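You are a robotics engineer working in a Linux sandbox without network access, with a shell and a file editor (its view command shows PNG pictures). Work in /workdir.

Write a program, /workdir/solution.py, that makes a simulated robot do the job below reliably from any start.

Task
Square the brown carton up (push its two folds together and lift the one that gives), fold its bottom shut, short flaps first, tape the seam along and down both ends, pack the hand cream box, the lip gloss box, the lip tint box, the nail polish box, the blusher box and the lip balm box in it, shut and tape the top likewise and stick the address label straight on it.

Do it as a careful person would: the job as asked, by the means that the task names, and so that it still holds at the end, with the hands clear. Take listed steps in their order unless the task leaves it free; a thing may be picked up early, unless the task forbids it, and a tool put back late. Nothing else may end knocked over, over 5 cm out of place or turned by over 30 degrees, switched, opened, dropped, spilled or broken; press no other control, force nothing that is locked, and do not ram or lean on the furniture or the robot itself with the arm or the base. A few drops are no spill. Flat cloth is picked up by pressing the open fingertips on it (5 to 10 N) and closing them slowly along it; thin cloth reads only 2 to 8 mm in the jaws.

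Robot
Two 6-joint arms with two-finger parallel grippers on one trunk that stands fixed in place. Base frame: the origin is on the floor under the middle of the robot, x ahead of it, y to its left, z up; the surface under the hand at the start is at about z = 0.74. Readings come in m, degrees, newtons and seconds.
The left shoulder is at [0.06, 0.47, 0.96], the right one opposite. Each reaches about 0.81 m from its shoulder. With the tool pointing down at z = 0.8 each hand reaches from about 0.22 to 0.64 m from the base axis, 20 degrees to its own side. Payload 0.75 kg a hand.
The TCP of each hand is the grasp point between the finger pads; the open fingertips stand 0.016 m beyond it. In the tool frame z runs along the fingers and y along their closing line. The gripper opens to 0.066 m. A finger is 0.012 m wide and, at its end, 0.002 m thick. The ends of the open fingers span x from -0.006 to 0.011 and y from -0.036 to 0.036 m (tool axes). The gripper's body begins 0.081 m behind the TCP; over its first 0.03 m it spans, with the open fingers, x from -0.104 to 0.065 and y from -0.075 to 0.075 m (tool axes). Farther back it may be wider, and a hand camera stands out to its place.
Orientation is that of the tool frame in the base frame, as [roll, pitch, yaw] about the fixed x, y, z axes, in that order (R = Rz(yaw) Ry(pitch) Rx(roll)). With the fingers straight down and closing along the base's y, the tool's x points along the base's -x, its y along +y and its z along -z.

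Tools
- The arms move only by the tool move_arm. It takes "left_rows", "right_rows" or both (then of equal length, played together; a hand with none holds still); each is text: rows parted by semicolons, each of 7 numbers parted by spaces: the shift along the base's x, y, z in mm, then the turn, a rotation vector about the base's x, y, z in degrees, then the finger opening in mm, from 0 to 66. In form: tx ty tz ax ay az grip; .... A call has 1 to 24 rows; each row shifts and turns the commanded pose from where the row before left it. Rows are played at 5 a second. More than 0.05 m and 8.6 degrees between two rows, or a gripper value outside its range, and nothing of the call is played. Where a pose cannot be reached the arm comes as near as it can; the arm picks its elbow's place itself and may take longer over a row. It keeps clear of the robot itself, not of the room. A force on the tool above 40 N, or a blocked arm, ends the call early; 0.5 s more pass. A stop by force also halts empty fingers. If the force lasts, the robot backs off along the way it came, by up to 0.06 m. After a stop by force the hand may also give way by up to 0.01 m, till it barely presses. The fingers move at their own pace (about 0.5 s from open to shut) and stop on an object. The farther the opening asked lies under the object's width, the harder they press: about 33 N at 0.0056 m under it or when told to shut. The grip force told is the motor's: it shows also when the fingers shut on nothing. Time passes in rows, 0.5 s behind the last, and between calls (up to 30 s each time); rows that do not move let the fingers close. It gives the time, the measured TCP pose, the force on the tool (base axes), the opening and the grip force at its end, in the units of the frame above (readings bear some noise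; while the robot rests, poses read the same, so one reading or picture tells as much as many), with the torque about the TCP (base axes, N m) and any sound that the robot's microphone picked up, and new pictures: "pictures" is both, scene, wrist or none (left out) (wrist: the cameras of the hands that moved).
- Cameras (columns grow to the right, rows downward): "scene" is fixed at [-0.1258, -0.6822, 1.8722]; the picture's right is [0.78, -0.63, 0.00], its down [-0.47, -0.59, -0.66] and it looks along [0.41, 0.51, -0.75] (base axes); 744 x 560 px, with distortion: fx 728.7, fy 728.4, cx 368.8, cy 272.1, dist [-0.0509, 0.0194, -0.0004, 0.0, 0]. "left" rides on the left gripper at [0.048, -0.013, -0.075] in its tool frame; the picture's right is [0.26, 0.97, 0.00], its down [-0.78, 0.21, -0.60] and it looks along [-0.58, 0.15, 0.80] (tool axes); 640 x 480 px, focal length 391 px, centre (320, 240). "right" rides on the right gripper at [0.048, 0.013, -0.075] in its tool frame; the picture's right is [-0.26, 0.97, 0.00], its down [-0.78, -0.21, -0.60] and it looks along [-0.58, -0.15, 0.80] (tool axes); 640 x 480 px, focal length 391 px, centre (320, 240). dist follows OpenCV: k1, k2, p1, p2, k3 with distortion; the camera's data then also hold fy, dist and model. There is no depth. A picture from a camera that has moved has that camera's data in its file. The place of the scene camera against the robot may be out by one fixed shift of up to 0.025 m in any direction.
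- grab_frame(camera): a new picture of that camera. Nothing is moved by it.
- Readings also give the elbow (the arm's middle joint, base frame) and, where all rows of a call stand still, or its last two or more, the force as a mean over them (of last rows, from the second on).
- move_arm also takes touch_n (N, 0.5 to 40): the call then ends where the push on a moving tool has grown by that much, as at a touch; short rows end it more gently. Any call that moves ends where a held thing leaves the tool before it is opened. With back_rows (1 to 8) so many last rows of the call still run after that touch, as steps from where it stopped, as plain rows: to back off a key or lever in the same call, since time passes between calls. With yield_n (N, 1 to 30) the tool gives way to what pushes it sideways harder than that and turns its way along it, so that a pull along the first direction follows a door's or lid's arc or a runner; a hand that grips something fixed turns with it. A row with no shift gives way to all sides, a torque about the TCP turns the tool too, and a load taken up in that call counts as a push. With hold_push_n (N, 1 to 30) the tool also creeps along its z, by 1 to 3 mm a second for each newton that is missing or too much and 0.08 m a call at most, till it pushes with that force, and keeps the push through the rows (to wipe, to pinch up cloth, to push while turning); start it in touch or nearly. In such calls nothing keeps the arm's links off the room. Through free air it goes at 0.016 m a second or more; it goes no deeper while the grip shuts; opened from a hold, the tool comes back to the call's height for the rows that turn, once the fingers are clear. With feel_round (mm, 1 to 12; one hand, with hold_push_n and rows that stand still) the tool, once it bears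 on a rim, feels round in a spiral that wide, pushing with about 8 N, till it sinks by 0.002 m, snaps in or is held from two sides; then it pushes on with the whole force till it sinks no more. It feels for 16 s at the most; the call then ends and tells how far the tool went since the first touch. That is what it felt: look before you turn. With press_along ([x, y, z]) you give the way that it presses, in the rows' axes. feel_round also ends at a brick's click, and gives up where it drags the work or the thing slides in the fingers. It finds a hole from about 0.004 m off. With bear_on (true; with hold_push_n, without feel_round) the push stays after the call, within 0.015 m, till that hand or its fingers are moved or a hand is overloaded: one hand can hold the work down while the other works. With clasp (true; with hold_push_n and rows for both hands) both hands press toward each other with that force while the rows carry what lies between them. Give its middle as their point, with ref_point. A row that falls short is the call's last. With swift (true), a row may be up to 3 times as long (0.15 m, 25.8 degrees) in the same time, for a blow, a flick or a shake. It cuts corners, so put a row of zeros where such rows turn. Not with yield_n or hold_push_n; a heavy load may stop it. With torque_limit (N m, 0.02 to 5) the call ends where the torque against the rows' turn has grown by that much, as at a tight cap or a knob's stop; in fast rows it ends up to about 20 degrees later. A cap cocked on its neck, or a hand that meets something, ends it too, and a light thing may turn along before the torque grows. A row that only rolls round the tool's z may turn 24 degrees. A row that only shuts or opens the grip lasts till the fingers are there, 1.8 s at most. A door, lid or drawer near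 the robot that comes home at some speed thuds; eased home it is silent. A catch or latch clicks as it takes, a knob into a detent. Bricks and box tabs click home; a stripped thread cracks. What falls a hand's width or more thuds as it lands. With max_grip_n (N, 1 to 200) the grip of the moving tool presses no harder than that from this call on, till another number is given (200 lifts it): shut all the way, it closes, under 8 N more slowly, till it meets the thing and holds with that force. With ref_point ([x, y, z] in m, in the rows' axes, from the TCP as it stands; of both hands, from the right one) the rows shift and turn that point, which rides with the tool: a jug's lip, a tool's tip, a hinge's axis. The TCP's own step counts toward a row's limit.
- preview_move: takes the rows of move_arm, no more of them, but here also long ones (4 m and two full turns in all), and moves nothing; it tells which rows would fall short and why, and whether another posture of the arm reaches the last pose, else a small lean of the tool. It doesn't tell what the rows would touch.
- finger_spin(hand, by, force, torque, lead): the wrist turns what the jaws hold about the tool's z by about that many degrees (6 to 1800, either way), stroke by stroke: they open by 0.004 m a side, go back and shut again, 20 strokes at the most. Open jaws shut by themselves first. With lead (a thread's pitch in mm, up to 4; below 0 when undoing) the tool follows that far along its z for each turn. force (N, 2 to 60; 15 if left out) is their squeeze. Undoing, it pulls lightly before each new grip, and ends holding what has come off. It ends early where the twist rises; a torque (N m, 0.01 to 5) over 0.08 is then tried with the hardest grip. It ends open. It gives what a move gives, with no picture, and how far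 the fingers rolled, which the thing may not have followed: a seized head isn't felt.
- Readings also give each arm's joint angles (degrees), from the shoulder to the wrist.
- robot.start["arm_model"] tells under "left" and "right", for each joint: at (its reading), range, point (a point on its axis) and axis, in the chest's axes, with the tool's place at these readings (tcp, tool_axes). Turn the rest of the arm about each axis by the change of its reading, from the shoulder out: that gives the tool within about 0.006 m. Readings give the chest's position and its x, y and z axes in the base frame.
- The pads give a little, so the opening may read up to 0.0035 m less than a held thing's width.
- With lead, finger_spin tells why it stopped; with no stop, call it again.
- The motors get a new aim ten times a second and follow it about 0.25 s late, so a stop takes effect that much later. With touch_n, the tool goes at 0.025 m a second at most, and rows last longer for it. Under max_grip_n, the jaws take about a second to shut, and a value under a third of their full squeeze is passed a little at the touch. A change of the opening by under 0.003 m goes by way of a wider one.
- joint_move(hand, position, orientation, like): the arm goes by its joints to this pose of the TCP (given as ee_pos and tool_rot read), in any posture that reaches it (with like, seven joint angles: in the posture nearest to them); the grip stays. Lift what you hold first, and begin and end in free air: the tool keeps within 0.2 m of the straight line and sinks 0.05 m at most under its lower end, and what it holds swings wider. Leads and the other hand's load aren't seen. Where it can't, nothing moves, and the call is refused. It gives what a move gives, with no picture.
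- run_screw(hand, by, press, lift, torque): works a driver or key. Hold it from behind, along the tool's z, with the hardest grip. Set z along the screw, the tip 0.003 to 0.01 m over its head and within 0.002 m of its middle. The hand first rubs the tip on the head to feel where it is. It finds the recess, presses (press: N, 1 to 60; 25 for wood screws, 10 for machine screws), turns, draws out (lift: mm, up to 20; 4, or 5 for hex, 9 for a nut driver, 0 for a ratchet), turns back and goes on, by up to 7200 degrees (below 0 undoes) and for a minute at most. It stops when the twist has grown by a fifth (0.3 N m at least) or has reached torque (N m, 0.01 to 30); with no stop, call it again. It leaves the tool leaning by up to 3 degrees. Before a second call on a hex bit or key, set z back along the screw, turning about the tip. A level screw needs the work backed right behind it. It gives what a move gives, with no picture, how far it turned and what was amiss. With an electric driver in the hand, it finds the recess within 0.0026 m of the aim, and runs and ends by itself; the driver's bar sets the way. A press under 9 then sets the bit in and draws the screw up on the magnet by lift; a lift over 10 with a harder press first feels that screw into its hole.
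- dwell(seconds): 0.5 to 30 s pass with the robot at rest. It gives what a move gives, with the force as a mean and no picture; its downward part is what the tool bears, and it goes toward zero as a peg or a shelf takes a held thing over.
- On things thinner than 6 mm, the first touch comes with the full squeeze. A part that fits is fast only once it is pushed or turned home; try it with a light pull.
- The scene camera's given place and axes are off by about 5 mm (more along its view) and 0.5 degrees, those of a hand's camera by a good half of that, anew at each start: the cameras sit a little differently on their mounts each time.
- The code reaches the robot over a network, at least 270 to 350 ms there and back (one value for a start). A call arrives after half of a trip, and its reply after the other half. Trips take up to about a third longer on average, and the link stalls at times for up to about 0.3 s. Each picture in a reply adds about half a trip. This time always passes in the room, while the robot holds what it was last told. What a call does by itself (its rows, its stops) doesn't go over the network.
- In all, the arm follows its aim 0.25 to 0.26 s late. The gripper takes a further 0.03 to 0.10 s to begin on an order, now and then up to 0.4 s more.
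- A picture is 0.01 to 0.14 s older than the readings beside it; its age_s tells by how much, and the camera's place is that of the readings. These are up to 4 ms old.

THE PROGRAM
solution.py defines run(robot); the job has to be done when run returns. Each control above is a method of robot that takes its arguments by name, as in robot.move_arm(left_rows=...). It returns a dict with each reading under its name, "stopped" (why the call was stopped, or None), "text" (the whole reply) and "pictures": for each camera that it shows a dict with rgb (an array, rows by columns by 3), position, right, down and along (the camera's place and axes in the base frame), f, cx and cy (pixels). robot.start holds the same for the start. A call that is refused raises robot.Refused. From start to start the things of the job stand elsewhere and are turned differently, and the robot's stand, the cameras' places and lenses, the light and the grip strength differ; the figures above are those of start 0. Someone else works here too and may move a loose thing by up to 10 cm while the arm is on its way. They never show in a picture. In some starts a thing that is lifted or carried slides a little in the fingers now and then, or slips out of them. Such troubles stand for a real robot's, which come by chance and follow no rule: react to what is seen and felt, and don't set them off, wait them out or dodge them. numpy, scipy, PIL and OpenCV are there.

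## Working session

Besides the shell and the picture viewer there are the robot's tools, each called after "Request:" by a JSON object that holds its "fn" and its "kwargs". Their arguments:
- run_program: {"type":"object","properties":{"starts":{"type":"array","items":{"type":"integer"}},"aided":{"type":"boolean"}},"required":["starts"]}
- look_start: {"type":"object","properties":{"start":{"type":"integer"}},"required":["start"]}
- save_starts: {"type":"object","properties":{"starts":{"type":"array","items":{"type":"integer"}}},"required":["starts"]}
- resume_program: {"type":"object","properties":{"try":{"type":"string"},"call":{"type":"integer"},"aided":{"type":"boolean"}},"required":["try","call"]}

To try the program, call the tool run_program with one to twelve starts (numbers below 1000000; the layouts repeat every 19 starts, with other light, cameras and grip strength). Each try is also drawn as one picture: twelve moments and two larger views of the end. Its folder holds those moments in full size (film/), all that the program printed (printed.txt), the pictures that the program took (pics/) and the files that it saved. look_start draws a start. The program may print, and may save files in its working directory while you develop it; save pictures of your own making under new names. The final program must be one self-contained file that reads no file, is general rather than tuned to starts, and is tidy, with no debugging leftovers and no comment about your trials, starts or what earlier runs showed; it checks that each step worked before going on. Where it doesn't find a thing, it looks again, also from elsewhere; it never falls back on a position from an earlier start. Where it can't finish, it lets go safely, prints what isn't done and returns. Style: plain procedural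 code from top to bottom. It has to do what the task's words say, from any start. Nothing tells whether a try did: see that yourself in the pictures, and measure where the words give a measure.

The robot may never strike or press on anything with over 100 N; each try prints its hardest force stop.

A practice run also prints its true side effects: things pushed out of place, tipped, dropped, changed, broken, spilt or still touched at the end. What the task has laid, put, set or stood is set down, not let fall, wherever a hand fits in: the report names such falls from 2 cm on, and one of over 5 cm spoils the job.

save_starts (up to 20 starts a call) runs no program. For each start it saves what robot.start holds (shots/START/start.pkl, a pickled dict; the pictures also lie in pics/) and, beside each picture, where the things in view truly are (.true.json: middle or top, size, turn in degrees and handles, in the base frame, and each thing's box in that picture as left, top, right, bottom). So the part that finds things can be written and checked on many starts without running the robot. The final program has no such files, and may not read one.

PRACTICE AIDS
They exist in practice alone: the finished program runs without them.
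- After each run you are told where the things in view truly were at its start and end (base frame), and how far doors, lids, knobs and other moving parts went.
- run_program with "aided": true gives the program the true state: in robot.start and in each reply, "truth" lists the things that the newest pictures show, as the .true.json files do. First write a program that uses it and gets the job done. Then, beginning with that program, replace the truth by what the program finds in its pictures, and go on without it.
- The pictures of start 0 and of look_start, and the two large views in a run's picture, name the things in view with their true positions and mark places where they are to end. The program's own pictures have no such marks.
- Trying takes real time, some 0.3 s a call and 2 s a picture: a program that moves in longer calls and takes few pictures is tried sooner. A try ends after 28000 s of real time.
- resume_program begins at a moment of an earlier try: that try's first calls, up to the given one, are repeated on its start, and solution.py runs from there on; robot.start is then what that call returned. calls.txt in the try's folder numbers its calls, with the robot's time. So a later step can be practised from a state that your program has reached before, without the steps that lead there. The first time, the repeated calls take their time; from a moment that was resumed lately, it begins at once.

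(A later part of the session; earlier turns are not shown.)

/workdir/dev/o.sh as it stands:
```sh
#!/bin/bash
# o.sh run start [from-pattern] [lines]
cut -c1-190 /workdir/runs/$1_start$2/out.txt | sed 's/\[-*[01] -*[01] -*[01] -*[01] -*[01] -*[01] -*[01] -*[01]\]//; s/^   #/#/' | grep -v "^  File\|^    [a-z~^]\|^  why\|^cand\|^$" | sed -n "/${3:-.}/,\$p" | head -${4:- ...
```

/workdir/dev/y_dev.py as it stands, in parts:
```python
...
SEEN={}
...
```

Request:
{"fn": "run_program", "kwargs": {"starts": [32,35,27,28,40,45,49,52], "aided": true}}

```text
start 32: the program ran to its end; ended at 615 s after 211 calls; force stops 0; side effects: none; picture: runs/057_start32/film.png
truly, at the start (base frame, m): hand cream box middle [0.467, 0.409, 0.762], turned -76.0 degrees; brown carton inside top [0.465, 0.088, 0.813], turned -175.0 degrees; lip gloss box middle [0.449, 0.482, 0.758], turned -76.0 degrees; lip tint box middle [0.349, 0.303, 0.759], turned -76.0 degrees; nail polish box middle [0.485, 0.336, 0.762], turned -76.0 degrees; blusher box middle [0.331, 0.376, 0.757], turned -76.0 degrees; lip balm box middle [0.313, 0.448, 0.758], turned -76.0 degrees; address label middle [0.383, -0.331, 0.82], turned -90.0 degrees; brown carton back wall middle [0.33, 0.033, 0.751], turned to 178.0 degrees (shut 90.0, open 0.0); brown carton back top flap middle [0.338, -0.05, 0.751], turned to 0.0 degrees (shut 90.0, open 0.0); brown carton back bottom flap middle [0.322, 0.117, 0.751], turned to 0.0 degrees (shut 90.0, open 0.0); brown carton front top flap middle [0.477, -0.037, 0.742], turned to 0.0 degrees (shut 90.0, open 0.0); brown carton left wall middle [0.499, 0.049, 0.748], turned to 2.0 degrees (shut 90.0, open 0.0); brown carton left top flap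 middle [0.507, -0.03, 0.748], turned to 0.0 degrees (shut 90.0, open 0.0); white goods tray middle [0.399, 0.392, 0.746], turned -76.0 degrees; brown carton front bottom flap middle [0.461, 0.13, 0.742], turned to 0.0 degrees (shut 90.0, open 0.0)
truly, at the end (base frame, m): brown carton middle [0.344, -0.026, 0.859], turned -32.0 degrees; hand cream box middle [0.462, 0.415, 0.762], turned -77.0 degrees; brown carton inside top [0.382, 0.034, 0.901], turned -32.0 degrees; lip gloss box middle [0.445, 0.488, 0.758], turned -77.0 degrees; lip tint box middle [0.343, 0.31, 0.759], turned -77.0 degrees; nail polish box middle [0.478, 0.342, 0.762], turned -77.0 degrees; blusher box middle [0.326, 0.383, 0.757], turned -77.0 degrees; lip balm box middle [0.309, 0.456, 0.758], turned -77.0 degrees; address label middle [0.383, -0.331, 0.82], turned -90.0 degrees; label feeder middle [0.409, -0.331, 0.782], turned -90.0 degrees; white goods tray middle [0.393, 0.4, 0.746], turned -77.0 degrees; white tool tray middle [0.428, -0.261, 0.746], turned -90.0 degrees; brown carton back bottom flap middle [0.419, 0.091, 0.943], turned to 6.8 degrees (shut 90.0, open 0.0); red tape gun middle [0.419, -0.191, 0.774], turned 0.0 degrees
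truly, parts that move: brown carton back wall turns from 90 (shut) to 0 (open) degrees: 178 at the start, 45 to 178 on the way, 90.5 at the end; brown carton back top flap turns from 90 (shut) to 0 (open) degrees: 0 at the start, 0 to 0.6 on the way, 0.3 at the end; brown carton back bottom flap turns from 90 (shut) to 0 (open) degrees: 0 at the start, -13.3 to 18.6 on the way, 6.8 at the end; brown carton front top flap turns from 90 (shut) to 0 (open) degrees: 0 at the start, 0 to 0.1 on the way, 0.1 at the end; brown carton left wall turns from 90 (shut) to 0 (open) degrees: 2 at the start, 2 to 135 on the way, 89.5 at the end; brown carton left top flap turns from 90 (shut) to 0 (open) degrees: 0 at the start, -0.6 to 0 on the way, -0.6 at the end; brown carton front bottom flap turns from 90 (shut) to 0 (open) degrees: 0 at the start, -0.4 to 17.3 on the way, 4.9 at the end; brown carton left bottom flap turns from 90 (shut) to 0 (open) degrees: 0 at the start, 0 to 131.4 on the way, 78.4 at the end
Stopped: the flaps do not stay down. Not done: fold the bottom; tape the bottom; turn the carton over; pack the goods; fold the top; tape the top; stick the label on.

start 35: the program ran to its end; ended at 606 s after 206 calls; force stops 0; side effects: none; picture: runs/057_start35/film.png
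truly, at the start (base frame, m): brown carton middle [0.353, 0.156, 0.742], turned -98.0 degrees; hand cream box middle [0.517, 0.44, 0.762], turned -92.0 degrees; brown carton inside top [0.311, 0.161, 0.813], turned -98.0 degrees; lip gloss box middle [0.52, 0.515, 0.758], turned -92.0 degrees; lip tint box middle [0.375, 0.37, 0.759], turned -92.0 degrees; nail polish box middle [0.515, 0.366, 0.762], turned -92.0 degrees; blusher box middle [0.378, 0.445, 0.757], turned -92.0 degrees; lip balm box middle [0.38, 0.52, 0.758], turned -92.0 degrees; address label middle [0.391, -0.328, 0.82], turned -99.0 degrees; brown carton back bottom flap middle [0.252, 0.028, 0.751], turned to 0.0 degrees (shut 90.0, open 0.0); brown carton back wall middle [0.335, 0.017, 0.751], turned to 178.0 degrees (shut 90.0, open 0.0); brown carton right bottom flap middle [0.251, -0.002, 0.744], turned to -0.0 degrees (shut 90.0, open 0.0); brown carton right wall middle [0.331, -0.013, 0.744], turned to 2.0 degrees (shut 90.0, open 0.0); brown carton back top flap middle [0.418, 0.006, 0.751], turned to 0.0 degrees (shut 90.0, open 0.0); brown carton right top flap middle [0.41, -0.023, 0.744], turned to -0.0 degrees (shut 90.0, open 0.0); brown carton front bottom flap middle [0.27, 0.167, 0.742], turned to 0.0 degrees (shut 90.0, open 0.0)
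truly, at the end (base frame, m): brown carton middle [0.377, -0.033, 0.859], turned -34.0 degrees; hand cream box middle [0.517, 0.44, 0.762], turned -92.0 degrees; brown carton inside top [0.417, 0.027, 0.901], turned -34.0 degrees; lip gloss box middle [0.52, 0.515, 0.758], turned -92.0 degrees; lip tint box middle [0.375, 0.37, 0.759], turned -92.0 degrees; nail polish box middle [0.515, 0.366, 0.762], turned -92.0 degrees; blusher box middle [0.378, 0.445, 0.757], turned -92.0 degrees; lip balm box middle [0.38, 0.52, 0.758], turned -92.0 degrees; address label middle [0.391, -0.328, 0.82], turned -99.0 degrees; label feeder middle [0.416, -0.332, 0.782], turned -99.0 degrees; white goods tray middle [0.447, 0.443, 0.746], turned -92.0 degrees; white tool tray middle [0.446, -0.266, 0.746], turned -99.0 degrees; red tape gun middle [0.449, -0.195, 0.774], turned -9.0 degrees
truly, parts that move: brown carton back bottom flap turns from 90 (shut) to 0 (open) degrees: 0 at the start, -13.1 to 24.8 on the way, 11 at the end; brown carton back wall turns from 90 (shut) to 0 (open) degrees: 178 at the start, 45 to 178 on the way, 90.3 at the end; brown carton right bottom flap turns from 90 (shut) to 0 (open) degrees: -0 at the start, -0 to 139.9 on the way, 83.7 at the end; brown carton right wall turns from 90 (shut) to 0 (open) degrees: 2 at the start, 2 to 135 on the way, 89.7 at the end; brown carton back top flap turns from 90 (shut) to 0 (open) degrees: 0 at the start, 0 to 0 on the way, 0 at the end; brown carton right top flap turns from 90 (shut) to 0 (open) degrees: -0 at the start, -0 to 0.6 on the way, 0.5 at the end; brown carton front bottom flap turns from 90 (shut) to 0 (open) degrees: 0 at the start, -0.2 to 19.4 on the way, 5.7 at the end; brown carton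 left bottom flap turns from 90 (shut) to 0 (open) degrees: 0 at the start, 0 to 132.9 on the way, 79.4 at the end
Stopped: the flaps do not stay down. Not done: fold the bottom; tape the bottom; turn the carton over; pack the goods; fold the top; tape the top; stick the label on.

start 27: the program ran to its end; ended at 541 s after 189 calls; force stops 0; side effects: none; picture: runs/057_start27/film.png
truly, at the start (base frame, m): brown carton middle [0.43, -0.02, 0.742], turned -89.0 degrees; hand cream box middle [0.508, 0.23, 0.762], turned -90.0 degrees; brown carton inside top [0.388, -0.02, 0.813], turned -89.0 degrees; lip gloss box middle [0.508, 0.305, 0.758], turned -90.0 degrees; lip tint box middle [0.368, 0.155, 0.759], turned -90.0 degrees; nail polish box middle [0.508, 0.155, 0.762], turned -90.0 degrees; blusher box middle [0.368, 0.23, 0.757], turned -90.0 degrees; lip balm box middle [0.368, 0.305, 0.758], turned -90.0 degrees; address label middle [0.397, -0.551, 0.82], turned -92.0 degrees; white goods tray middle [0.438, 0.23, 0.746], turned -90.0 degrees; brown carton back bottom flap middle [0.348, -0.161, 0.751], turned to 0.0 degrees (shut 90.0, open 0.0); brown carton right bottom flap middle [0.353, -0.191, 0.744], turned to -0.0 degrees (shut 90.0, open 0.0); brown carton back wall middle [0.432, -0.159, 0.751], turned to 178.0 degrees (shut 90.0, open 0.0); brown carton front bottom flap middle [0.346, -0.021, 0.742], turned to 0.0 degrees (shut 90.0, open 0.0); brown carton left bottom flap middle [0.349, 0.009, 0.748], turned to 0.0 degrees (shut 90.0, open 0.0); brown carton left wall middle [0.429, 0.011, 0.748], turned to 2.0 degrees (shut 90.0, open 0.0)
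truly, at the end (base frame, m): brown carton middle [0.337, -0.107, 0.859], turned -30.0 degrees; hand cream box middle [0.508, 0.231, 0.762], turned -90.0 degrees; brown carton inside top [0.373, -0.045, 0.901], turned -30.0 degrees; lip gloss box middle [0.509, 0.306, 0.758], turned -90.0 degrees; lip tint box middle [0.368, 0.157, 0.759], turned -90.0 degrees; nail polish box middle [0.508, 0.156, 0.762], turned -90.0 degrees; blusher box middle [0.368, 0.232, 0.757], turned -90.0 degrees; lip balm box middle [0.368, 0.307, 0.758], turned -90.0 degrees; address label middle [0.397, -0.551, 0.82], turned -92.0 degrees; label feeder middle [0.423, -0.551, 0.782], turned -92.0 degrees; red tape gun middle [0.438, -0.411, 0.774], turned -2.0 degrees; white tool tray middle [0.444, -0.482, 0.746], turned -92.0 degrees; brown carton front bottom flap middle [0.34, -0.103, 0.942], turned to 8.0 degrees (shut 90.0, open 0.0); white goods tray middle [0.438, 0.232, 0.746], turned -90.0 degrees
truly, parts that move: brown carton back bottom flap turns from 90 (shut) to 0 (open) degrees: 0 at the start, -14 to 14.8 on the way, 2.5 at the end; brown carton right bottom flap turns from 90 (shut) to 0 (open) degrees: -0 at the start, -0.2 to 130.9 on the way, 78.4 at the end; brown carton back wall turns from 90 (shut) to 0 (open) degrees: 178 at the start, 45 to 178 on the way, 90.3 at the end; brown carton front bottom flap turns from 90 (shut) to 0 (open) degrees: 0 at the start, 0 to 19.8 on the way, 8 at the end; brown carton left bottom flap turns from 90 (shut) to 0 (open) degrees: 0 at the start, 0 to 136.2 on the way, 81.7 at the end; brown carton left wall turns from 90 (shut) to 0 (open) degrees: 2 at the start, 2 to 135 on the way, 89.7 at the end; brown carton back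 top flap turns from 90 (shut) to 0 (open) degrees: 0 at the start, 0 to 0 on the way, 0 at the end; brown carton left top flap turns from 90 (shut) to 0 (open) degrees: 0 at the start, -1.1 to 1.9 on the way, 0.4 at the end
Stopped: the flaps do not stay down. Not done: fold the bottom; tape the bottom; turn the carton over; pack the goods; fold the top; tape the top; stick the label on.

start 28: the program ran to its end; ended at 1333 s after 452 calls; force stops 0; side effects: none; picture: runs/057_start28/film.png
truly, at the start (base frame, m): brown carton middle [0.388, -0.032, 0.742], turned 1.0 degrees; hand cream box middle [0.385, 0.383, 0.762], turned 1.0 degrees; brown carton inside top [0.389, -0.075, 0.813], turned 1.0 degrees; lip gloss box middle [0.31, 0.382, 0.758], turned 1.0 degrees; lip tint box middle [0.462, 0.244, 0.759], turned 1.0 degrees; nail polish box middle [0.46, 0.384, 0.762], turned 1.0 degrees; blusher box middle [0.387, 0.243, 0.757], turned 1.0 degrees; lip balm box middle [0.312, 0.242, 0.758], turned 1.0 degrees; address label middle [0.419, -0.53, 0.82], turned -100.0 degrees; white goods tray middle [0.386, 0.313, 0.746], turned 1.0 degrees; brown carton front top flap middle [0.386, 0.051, 0.742], turned to 0.0 degrees (shut 90.0, open 0.0); brown carton left top flap middle [0.356, 0.047, 0.748], turned to 0.0 degrees (shut 90.0, open 0.0); brown carton left wall middle [0.358, -0.033, 0.748], turned to 2.0 degrees (shut 90.0, open 0.0); brown carton back top flap middle [0.526, 0.055, 0.751], turned to 0.0 degrees (shut 90.0, open 0.0); brown carton left bottom flap middle [0.36, -0.113, 0.748], turned to 0.0 degrees (shut 90.0, open 0.0); brown carton front bottom flap middle [0.39, -0.116, 0.742], turned to 0.0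 degrees (shut 90.0, open 0.0)
truly, at the end (base frame, m): brown carton middle [0.422, 0.014, 0.79], turned -34.0 degrees; address label middle [0.369, -0.057, 0.84], turned 55.0 degrees; label feeder middle [0.445, -0.535, 0.782], turned -100.0 degrees; white tool tray middle [0.476, -0.469, 0.746], turned -100.0 degrees; white goods tray middle [0.386, 0.313, 0.746], turned 1.0 degrees; red tape gun middle [0.496, -0.401, 0.774], turned -12.0 degrees
truly, parts that move: brown carton front top flap turns from 90 (shut) to 0 (open) degrees: 0 at the start, -119.1 to 90.3 on the way, 90.3 at the end; brown carton left top flap turns from 90 (shut) to 0 (open) degrees: 0 at the start, -119.7 to 137.1 on the way, 90 at the end; brown carton left wall turns from 90 (shut) to 0 (open) degrees: 2 at the start, 2 to 135 on the way, 89.4 at the end; brown carton back top flap turns from 90 (shut) to 0 (open) degrees: 0 at the start, -127.6 to 90.3 on the way, 90.1 at the end; brown carton left bottom flap turns from 90 (shut) to 0 (open) degrees: 0 at the start, 0 to 136.4 on the way, 89.7 at the end; brown carton front bottom flap turns from 90 (shut) to 0 (open) degrees: 0 at the start, -0.1 to 90.3 on the way, 90 at the end; brown carton back wall turns from 90 (shut) to 0 (open) degrees: 178 at the start, 45 to 178 on the way, 90.6 at the end; brown carton back bottom flap turns from 90 (shut) to 0 (open) degrees: 0 at the start, -12.7 to 90.3 on the way, 90 at the end

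start 40: the program ran to its end; ended at 382 s after 122 calls; force stops 0; side effects: none; picture: runs/057_start40/film.png
truly, at the start (base frame, m): brown carton middle [0.419, 0.042, 0.742], turned -94.0 degrees; hand cream box middle [0.518, 0.3, 0.762], turned -88.0 degrees; brown carton inside top [0.377, 0.045, 0.813], turned -94.0 degrees; lip gloss box middle [0.516, 0.375, 0.758], turned -88.0 degrees; lip tint box middle [0.38, 0.221, 0.759], turned -88.0 degrees; nail polish box middle [0.52, 0.225, 0.762], turned -88.0 degrees; blusher box middle [0.378, 0.296, 0.757], turned -88.0 degrees; lip balm box middle [0.376, 0.37, 0.758], turned -88.0 degrees; address label middle [0.409, -0.494, 0.82], turned -93.0 degrees; brown carton back bottom flap middle [0.326, -0.092, 0.751], turned to 0.0 degrees (shut 90.0, open 0.0); brown carton back wall middle [0.409, -0.098, 0.751], turned to 178.0 degrees (shut 90.0, open 0.0); brown carton right bottom flap middle [0.328, -0.122, 0.744], turned to -0.0 degrees (shut 90.0, open 0.0); brown carton front bottom flap middle [0.335, 0.047, 0.742], turned to 0.0 degrees (shut 90.0, open 0.0); brown carton back top flap middle [0.493, -0.103, 0.751], turned to 0.0 degrees (shut 90.0, open 0.0); brown carton left bottom flap middle [0.341, 0.077, 0.748], turned to 0.0 degrees (shut 90.0, open 0.0); brown carton left wall middle [0.421, 0.072, 0.748], turned to 2.0 degrees (shut 90.0, open 0.0)
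truly, at the end (base frame, m): brown carton middle [0.358, -0.05, 0.859], turned -33.0 degrees; hand cream box middle [0.518, 0.3, 0.762], turned -88.0 degrees; brown carton inside top [0.397, 0.011, 0.901], turned -33.0 degrees; lip gloss box middle [0.516, 0.375, 0.758], turned -88.0 degrees; lip tint box middle [0.38, 0.221, 0.759], turned -88.0 degrees; nail polish box middle [0.52, 0.225, 0.762], turned -88.0 degrees; blusher box middle [0.378, 0.296, 0.757], turned -88.0 degrees; lip balm box middle [0.376, 0.371, 0.758], turned -88.0 degrees; address label middle [0.409, -0.494, 0.82], turned -93.0 degrees; label feeder middle [0.435, -0.495, 0.782], turned -93.0 degrees; white tool tray middle [0.457, -0.426, 0.746], turned -93.0 degrees; red tape gun middle [0.452, -0.355, 0.774], turned -3.0 degrees; white goods tray middle [0.448, 0.298, 0.746], turned -88.0 degrees; lilac t-shirt middle [0.638, 0.541, 0.78], its own corners (two of the hem, then the upper outer ends) [[0.643, 0.622, 0.747], [0.661, 0.546, 0.746], [0.54, 0.525, 0.746], [0.711, 0.602, 0.748]], the middle of its top edge [0.585, 0.449, 0.747], 17% lying open; white laundry basket middle [0.628, 0.55, 0.79], turned 180.0 degrees
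truly, parts that move: brown carton back bottom flap turns from 90 (shut) to 0 (open) degrees: 0 at the start, -16.2 to 29.4 on the way, 14.5 at the end; brown carton back wall turns from 90 (shut) to 0 (open) degrees: 178 at the start, 45 to 178 on the way, 89 at the end; brown carton right bottom flap turns from 90 (shut) to 0 (open) degrees: -0 at the start, -1.1 to 131.4 on the way, 78.6 at the end; brown carton front bottom flap turns from 90 (shut) to 0 (open) degrees: 0 at the start, -1.4 to 16 on the way, 2.9 at the end; brown carton back top flap turns from 90 (shut) to 0 (open) degrees: 0 at the start, -0.1 to 0 on the way, -0 at the end; brown carton left bottom flap turns from 90 (shut) to 0 (open) degrees: 0 at the start, 0 to 145.7 on the way, 87 at the end; brown carton left wall turns from 90 (shut) to 0 (open) degrees: 2 at the start, 2 to 135 on the way, 91 at the end; brown carton left top flap turns from 90 (shut) to 0 (open) degrees: 0 at the start, -1.3 to 0 on the way, -1.3 at the end
Stopped: the hands have no room for their next move. Not done: fold the bottom; tape the bottom; turn the carton over; pack the goods; fold the top; tape the top; stick the label on.

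start 45: the program ran to its end; ended at 458 s after 170 calls; force stops 0; side effects: none; picture: runs/057_start45/film.png
truly, at the start (base frame, m): brown carton middle [0.416, 0.077, 0.742], turned -114.0 degrees; hand cream box middle [0.512, 0.327, 0.762], turned -91.0 degrees; brown carton inside top [0.378, 0.094, 0.813], turned -114.0 degrees; lip gloss box middle [0.512, 0.402, 0.758], turned -91.0 degrees; lip tint box middle [0.371, 0.254, 0.759], turned -91.0 degrees; nail polish box middle [0.511, 0.252, 0.762], turned -91.0 degrees; lip balm box middle [0.372, 0.404, 0.758], turned -91.0 degrees; address label middle [0.41, -0.451, 0.82], turned -86.0 degrees; brown carton back wall middle [0.359, -0.051, 0.751], turned to 178.0 degrees (shut 90.0, open 0.0); brown carton back bottom flap middle [0.283, -0.017, 0.751], turned to 0.0 degrees (shut 90.0, open 0.0); brown carton back top flap middle [0.436, -0.085, 0.751], turned to 0.0 degrees (shut 90.0, open 0.0); brown carton front bottom flap middle [0.34, 0.111, 0.742], turned to 0.0 degrees (shut 90.0, open 0.0); brown carton left wall middle [0.429, 0.104, 0.748], turned to 2.0 degrees (shut 90.0, open 0.0); white goods tray middle [0.442, 0.328, 0.746], turned -91.0 degrees; brown carton left bottom flap middle [0.356, 0.137, 0.748], turned to 0.0 degrees (shut 90.0, open 0.0); brown carton front top flap middle [0.493, 0.042, 0.742], turned to 0.0 degrees (shut 90.0, open 0.0)
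truly, at the end (base frame, m): brown carton middle [0.328, 0.059, 0.859], turned -94.0 degrees; hand cream box middle [0.512, 0.327, 0.762], turned -91.0 degrees; brown carton inside top [0.4, 0.055, 0.901], turned -94.0 degrees; lip gloss box middle [0.513, 0.402, 0.758], turned -91.0 degrees; lip tint box middle [0.371, 0.254, 0.759], turned -91.0 degrees; nail polish box middle [0.511, 0.252, 0.762], turned -91.0 degrees; blusher box middle [0.372, 0.329, 0.757], turned -91.0 degrees; lip balm box middle [0.373, 0.404, 0.758], turned -91.0 degrees; address label middle [0.41, -0.451, 0.82], turned -86.0 degrees; label feeder middle [0.436, -0.449, 0.782], turned -86.0 degrees; white tool tray middle [0.45, -0.377, 0.746], turned -86.0 degrees; red tape gun middle [0.436, -0.308, 0.774], turned 4.0 degrees; white goods tray middle [0.442, 0.328, 0.746], turned -91.0 degrees; brown carton left wall middle [0.406, 0.153, 0.859], turned to 87.3 degrees (shut 90.0, open 0.0); brown carton left bottom flap middle [0.402, 0.118, 0.907], turned to 83.8 degrees (shut 90.0, open 0.0); lilac t-shirt middle [0.638, 0.591, 0.78], its own corners (two of the hem, then the upper outer ends) [[0.642, 0.672, 0.747], [0.66, 0.596, 0.746], [0.539, 0.575, 0.746], [0.711, 0.652, 0.748]], the middle of its top edge [0.585, 0.499, 0.747], 17% lying open
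truly, parts that move: brown carton back wall turns from 90 (shut) to 0 (open) degrees: 178 at the start, 45 to 178 on the way, 92.7 at the end; brown carton back bottom flap turns from 90 (shut) to 0 (open) degrees: 0 at the start, -15.9 to 0.9 on the way, -4.8 at the end; brown carton back top flap turns from 90 (shut) to 0 (open) degrees: 0 at the start, 0 to 0 on the way, 0 at the end; brown carton front bottom flap turns from 90 (shut) to 0 (open) degrees: 0 at the start, -0.1 to 3.1 on the way, 1.3 at the end; brown carton left wall turns from 90 (shut) to 0 (open) degrees: 2 at the start, 2 to 135 on the way, 87.3 at the end; brown carton left bottom flap turns from 90 (shut) to 0 (open) degrees: 0 at the start, 0 to 139.4 on the way, 83.8 at the end; brown carton front top flap turns from 90 (shut) to 0 (open) degrees: 0 at the start, 0 to 0.1 on the way, 0.1 at the end; brown carton left top flap turns from 90 (shut) to 0 (open) degrees: 0 at the start, -1.4 to 0 on the way, -1.4 at the end
Stopped: the flaps do not stay down. Not done: fold the bottom; tape the bottom; turn the carton over; pack the goods; fold the top; tape the top; stick the label on.

start 49: the program ran to its end; ended at 618 s after 214 calls; force stops 0; side effects: none; picture: runs/057_start49/film.png
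truly, at the start (base frame, m): brown carton middle [0.466, 0.104, 0.742], turned -91.0 degrees; hand cream box middle [0.587, 0.385, 0.762], turned -92.0 degrees; lip gloss box middle [0.589, 0.46, 0.758], turned -92.0 degrees; lip tint box middle [0.445, 0.314, 0.759], turned -92.0 degrees; nail polish box middle [0.585, 0.31, 0.762], turned -92.0 degrees; blusher box middle [0.447, 0.389, 0.757], turned -92.0 degrees; lip balm box middle [0.449, 0.464, 0.758], turned -92.0 degrees; address label middle [0.441, -0.398, 0.82], turned -84.0 degrees; brown carton back bottom flap middle [0.379, -0.034, 0.751], turned to 0.0 degrees (shut 90.0, open 0.0); brown carton right bottom flap middle [0.382, -0.064, 0.744], turned to -0.0 degrees (shut 90.0, open 0.0); brown carton back wall middle [0.463, -0.036, 0.751], turned to 178.0 degrees (shut 90.0, open 0.0); brown carton right wall middle [0.462, -0.066, 0.744], turned to 2.0 degrees (shut 90.0, open 0.0); brown carton front bottom flap middle [0.382, 0.106, 0.742], turned to 0.0 degrees (shut 90.0, open 0.0); brown carton left bottom flap middle [0.387, 0.136, 0.748], turned to 0.0 degrees (shut 90.0, open 0.0); brown carton left wall middle [0.467, 0.134, 0.748], turned to 2.0 degrees (shut 90.0, open 0.0); brown carton back top flap middle [0.546, -0.038, 0.751], turned to 0.0 degrees (shut 90.0, open 0.0)
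truly, at the end (base frame, m): brown carton middle [0.365, -0.037, 0.859], turned -29.0 degrees; hand cream box middle [0.587, 0.385, 0.762], turned -92.0 degrees; brown carton inside top [0.4, 0.025, 0.901], turned -29.0 degrees; lip gloss box middle [0.589, 0.46, 0.758], turned -92.0 degrees; lip tint box middle [0.445, 0.314, 0.759], turned -92.0 degrees; nail polish box middle [0.585, 0.31, 0.762], turned -92.0 degrees; blusher box middle [0.447, 0.389, 0.757], turned -92.0 degrees; lip balm box middle [0.449, 0.464, 0.758], turned -92.0 degrees; address label middle [0.441, -0.398, 0.82], turned -84.0 degrees; label feeder middle [0.467, -0.395, 0.782], turned -84.0 degrees; white goods tray middle [0.517, 0.387, 0.746], turned -92.0 degrees; white tool tray middle [0.478, -0.324, 0.746], turned -84.0 degrees; red tape gun middle [0.462, -0.255, 0.774], turned 6.0 degrees
truly, parts that move: brown carton back bottom flap turns from 90 (shut) to 0 (open) degrees: 0 at the start, -15.2 to 33.8 on the way, 16.2 at the end; brown carton right bottom flap turns from 90 (shut) to 0 (open) degrees: -0 at the start, -0.8 to 147.2 on the way, 88 at the end; brown carton back wall turns from 90 (shut) to 0 (open) degrees: 178 at the start, 45 to 178 on the way, 91.7 at the end; brown carton right wall turns from 90 (shut) to 0 (open) degrees: 2 at the start, 2 to 135 on the way, 88.3 at the end; brown carton front bottom flap turns from 90 (shut) to 0 (open) degrees: 0 at the start, 0 to 15.6 on the way, 2.5 at the end; brown carton left bottom flap turns from 90 (shut) to 0 (open) degrees: 0 at the start, 0 to 131.1 on the way, 78.4 at the end; brown carton left wall turns from 90 (shut) to 0 (open) degrees: 2 at the start, 2 to 135 on the way, 88.3 at the end; brown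 carton back top flap turns from 90 (shut) to 0 (open) degrees: 0 at the start, 0 to 2.3 on the way, 2.2 at the end
Stopped: the flaps do not stay down. Not done: fold the bottom; tape the bottom; turn the carton over; pack the goods; fold the top; tape the top; stick the label on.

start 52: the program ran to its end; ended at 1068 s after 362 calls; force stops 0; side effects: none; picture: runs/057_start52/film.png
truly, at the start (base frame, m): brown carton middle [0.387, 0.043, 0.742], turned -108.0 degrees; hand cream box middle [0.532, 0.336, 0.762], turned -93.0 degrees; brown carton inside top [0.347, 0.056, 0.813], turned -108.0 degrees; lip gloss box middle [0.536, 0.411, 0.758], turned -93.0 degrees; lip tint box middle [0.388, 0.269, 0.759], turned -93.0 degrees; nail polish box middle [0.528, 0.261, 0.762], turned -93.0 degrees; blusher box middle [0.392, 0.344, 0.757], turned -93.0 degrees; lip balm box middle [0.397, 0.419, 0.758], turned -93.0 degrees; address label middle [0.381, -0.437, 0.82], turned -93.0 degrees; brown carton back bottom flap middle [0.263, -0.064, 0.751], turned to 0.0 degrees (shut 90.0, open 0.0); brown carton back wall middle [0.343, -0.09, 0.751], turned to 178.0 degrees (shut 90.0, open 0.0); brown carton front bottom flap middle [0.308, 0.069, 0.742], turned to 0.0 degrees (shut 90.0, open 0.0); brown carton left bottom flap middle [0.321, 0.096, 0.748], turned to 0.0 degrees (shut 90.0, open 0.0); brown carton left wall middle [0.397, 0.071, 0.748], turned to 2.0 degrees (shut 90.0, open 0.0); brown carton back top flap middle [0.423, -0.117, 0.751], turned to 0.0 degrees (shut 90.0, open 0.0); brown carton front top flap middle [0.467, 0.016, 0.742], turned to 0.0 degrees (shut 90.0, open 0.0)
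truly, at the end (base frame, m): brown carton middle [0.409, 0.044, 0.79], turned -32.0 degrees; lip gloss box middle [0.437, -0.062, 0.76], turned -37.0 degrees; lip balm box middle [0.376, -0.015, 0.814], turned -33.0 degrees; address label middle [0.381, -0.437, 0.82], turned -93.0 degrees; label feeder middle [0.407, -0.439, 0.782], turned -93.0 degrees; white tool tray middle [0.429, -0.369, 0.746], turned -93.0 degrees; red tape gun middle [0.431, -0.298, 0.774], turned -4.0 degrees; white goods tray middle [0.462, 0.34, 0.746], turned -93.0 degrees; lilac t-shirt middle [0.638, 0.591, 0.78], its own corners (two of the hem, then the upper outer ends) [[0.643, 0.672, 0.747], [0.661, 0.596, 0.746], [0.54, 0.575, 0.746], [0.711, 0.652, 0.748]], the middle of its top edge [0.585, 0.499, 0.747], 17% lying open; white laundry basket middle [0.628, 0.6, 0.79], turned 180.0 degrees
truly, parts that move: brown carton back bottom flap turns from 90 (shut) to 0 (open) degrees: 0 at the start, -16.3 to 90.3 on the way, 90 at the end; brown carton back wall turns from 90 (shut) to 0 (open) degrees: 178 at the start, 45 to 178 on the way, 90 at the end; brown carton front bottom flap turns from 90 (shut) to 0 (open) degrees: 0 at the start, -1 to 90.3 on the way, 90 at the end; brown carton left bottom flap turns from 90 (shut) to 0 (open) degrees: 0 at the start, -0.1 to 146.4 on the way, 89.7 at the end; brown carton left wall turns from 90 (shut) to 0 (open) degrees: 2 at the start, 2 to 135 on the way, 90 at the end; brown carton back top flap turns from 90 (shut) to 0 (open) degrees: 0 at the start, -126.4 to 90.3 on the way, 90.3 at the end; brown carton front top flap turns from 90 (shut) to 0 (open) degrees: 0 at the start, -123.3 to 90.3 on the way, 90.3 at the end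; brown carton left top flap turns from 90 (shut) to 0 (open) degrees: 0 at the start, -120.1 to 137.1 on the way, 90 at the end
Stopped: the right hand cannot reach [ 0.4  -0.03  1.05]. Not done: tape the top; stick the label on.
```

```bash
cd /workdir/dev; cat > f.sh <<'E'
#!/bin/bash
./o.sh $1 $2 "$3" $4 | grep -v "fit\|SEEN\|true\|best" | sed 's/ box//; s/Yz-*[89][0-9]//; s/ [-0-9]* [-0-9]* [-0-9]* [-0-9]*\]$/]/; s/bend_pair//' | tr -s ' ' | cut -c1-110
E
chmod +x f.sh; for s in 32 45 49; do ./f.sh 057 $s "STEP 3" 28 | sed -n '7,11p;19,24p'; echo; done
```

```text
#94 l[-0 -3 3] r[-1 2 5] [381 54 859] X-91/-0 sh92 [0 85 0 90]
#95 l[3 -2 9] r[0 3 8] [383 55 859] X-91/0 sh92 [-0 105 -0 106]
#96 l[7 -2 13] r[1 4 14] [384 54 859] X-91/0 sh92 [-0 111 -2 117]
#97 l[3 -5 12] r[1 4 12] [383 55 859] X-91/-0 sh92 [-0 128 -0 127]
#99 l[0 -0 -2] r[-1 -0 -3] [382 55 859] X-91/0 sh89 [0 81 -1 79]
#109 l[3 0 9] r[6 1 14] [384 56 859] X-91/0 sh88 [0 97 -2 106]
#110 l[6 1 16] r[8 1 18] [386 56 859] X-91/-0 sh88 [1 105 -3 114]
#111 l[1 -4 15] r[3 6 18] [381 55 859] X-91/-0 sh87 [1 109 -2 123]
#113 l[-1 1 -2] r[-1 -0 -4] [381 54 859] X-91/0 sh88 [1 81 -1 79]

#81 l[0 -1 2] r[-0 2 7] [400 33 859] X-94/0 sh92 [0 84 -2 91]
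#82 l[2 2 2] r[3 3 16] [402 33 859] X-94/-0 sh92 [0 91 -2 118]
#83 l[4 2 8] r[6 3 23] [404 32 859] X-94/-0 sh92 [1 93 -2 128]
#84 l[2 -4 8] r[3 8 22] [402 32 859] X-94/-0 sh92 [1 96 -2 135]
#86 l[-1 0 -5] r[1 -2 -2] [402 41 859] X-94/0 sh90 [1 57 -3 84]
#96 l[6 0 16] r[8 3 19] [405 44 859] X-94/0 sh89 [2 102 -5 111]
#97 l[1 -6 15] r[3 7 18] [401 42 859] X-94/-0 sh88 [2 105 -5 118]
#99 l[-2 -0 -3] r[0 1 -5] [400 42 859] X-94/0 sh87 [1 63 -5 87]

#80 l[0 -4 3] r[-3 4 5] [390 26 859] X-92/-0 sh91 [0 87 -2 90]
#81 l[2 -3 9] r[2 5 15] [392 26 859] X-92/-0 sh91 [0 95 -3 104]
#82 l[5 -4 16] r[5 5 20] [394 26 859] X-92/-0 sh91 [0 100 -4 109]
#83 l[-0 -8 15] r[-0 9 19] [389 25 859] X-93/-0 sh90 [1 104 -4 116]
#85 l[-0 -1 -2] r[-1 -0 -3] [390 25 859] X-93/0 sh89 [1 62 -4 72]
#95 l[2 0 9] r[3 3 15] [392 28 859] X-92/0 sh88 [1 96 -6 105]
#96 l[6 -0 16] r[7 3 20] [394 28 859] X-92/0 sh88 [1 102 -6 111]
#97 l[1 -5 15] r[1 8 20] [389 27 859] X-92/0 sh87 [2 105 -6 118]
#99 l[-0 0 -2] r[-1 -0 -3] [389 27 859] X-93/0 sh87 [1 63 -4 80]
```

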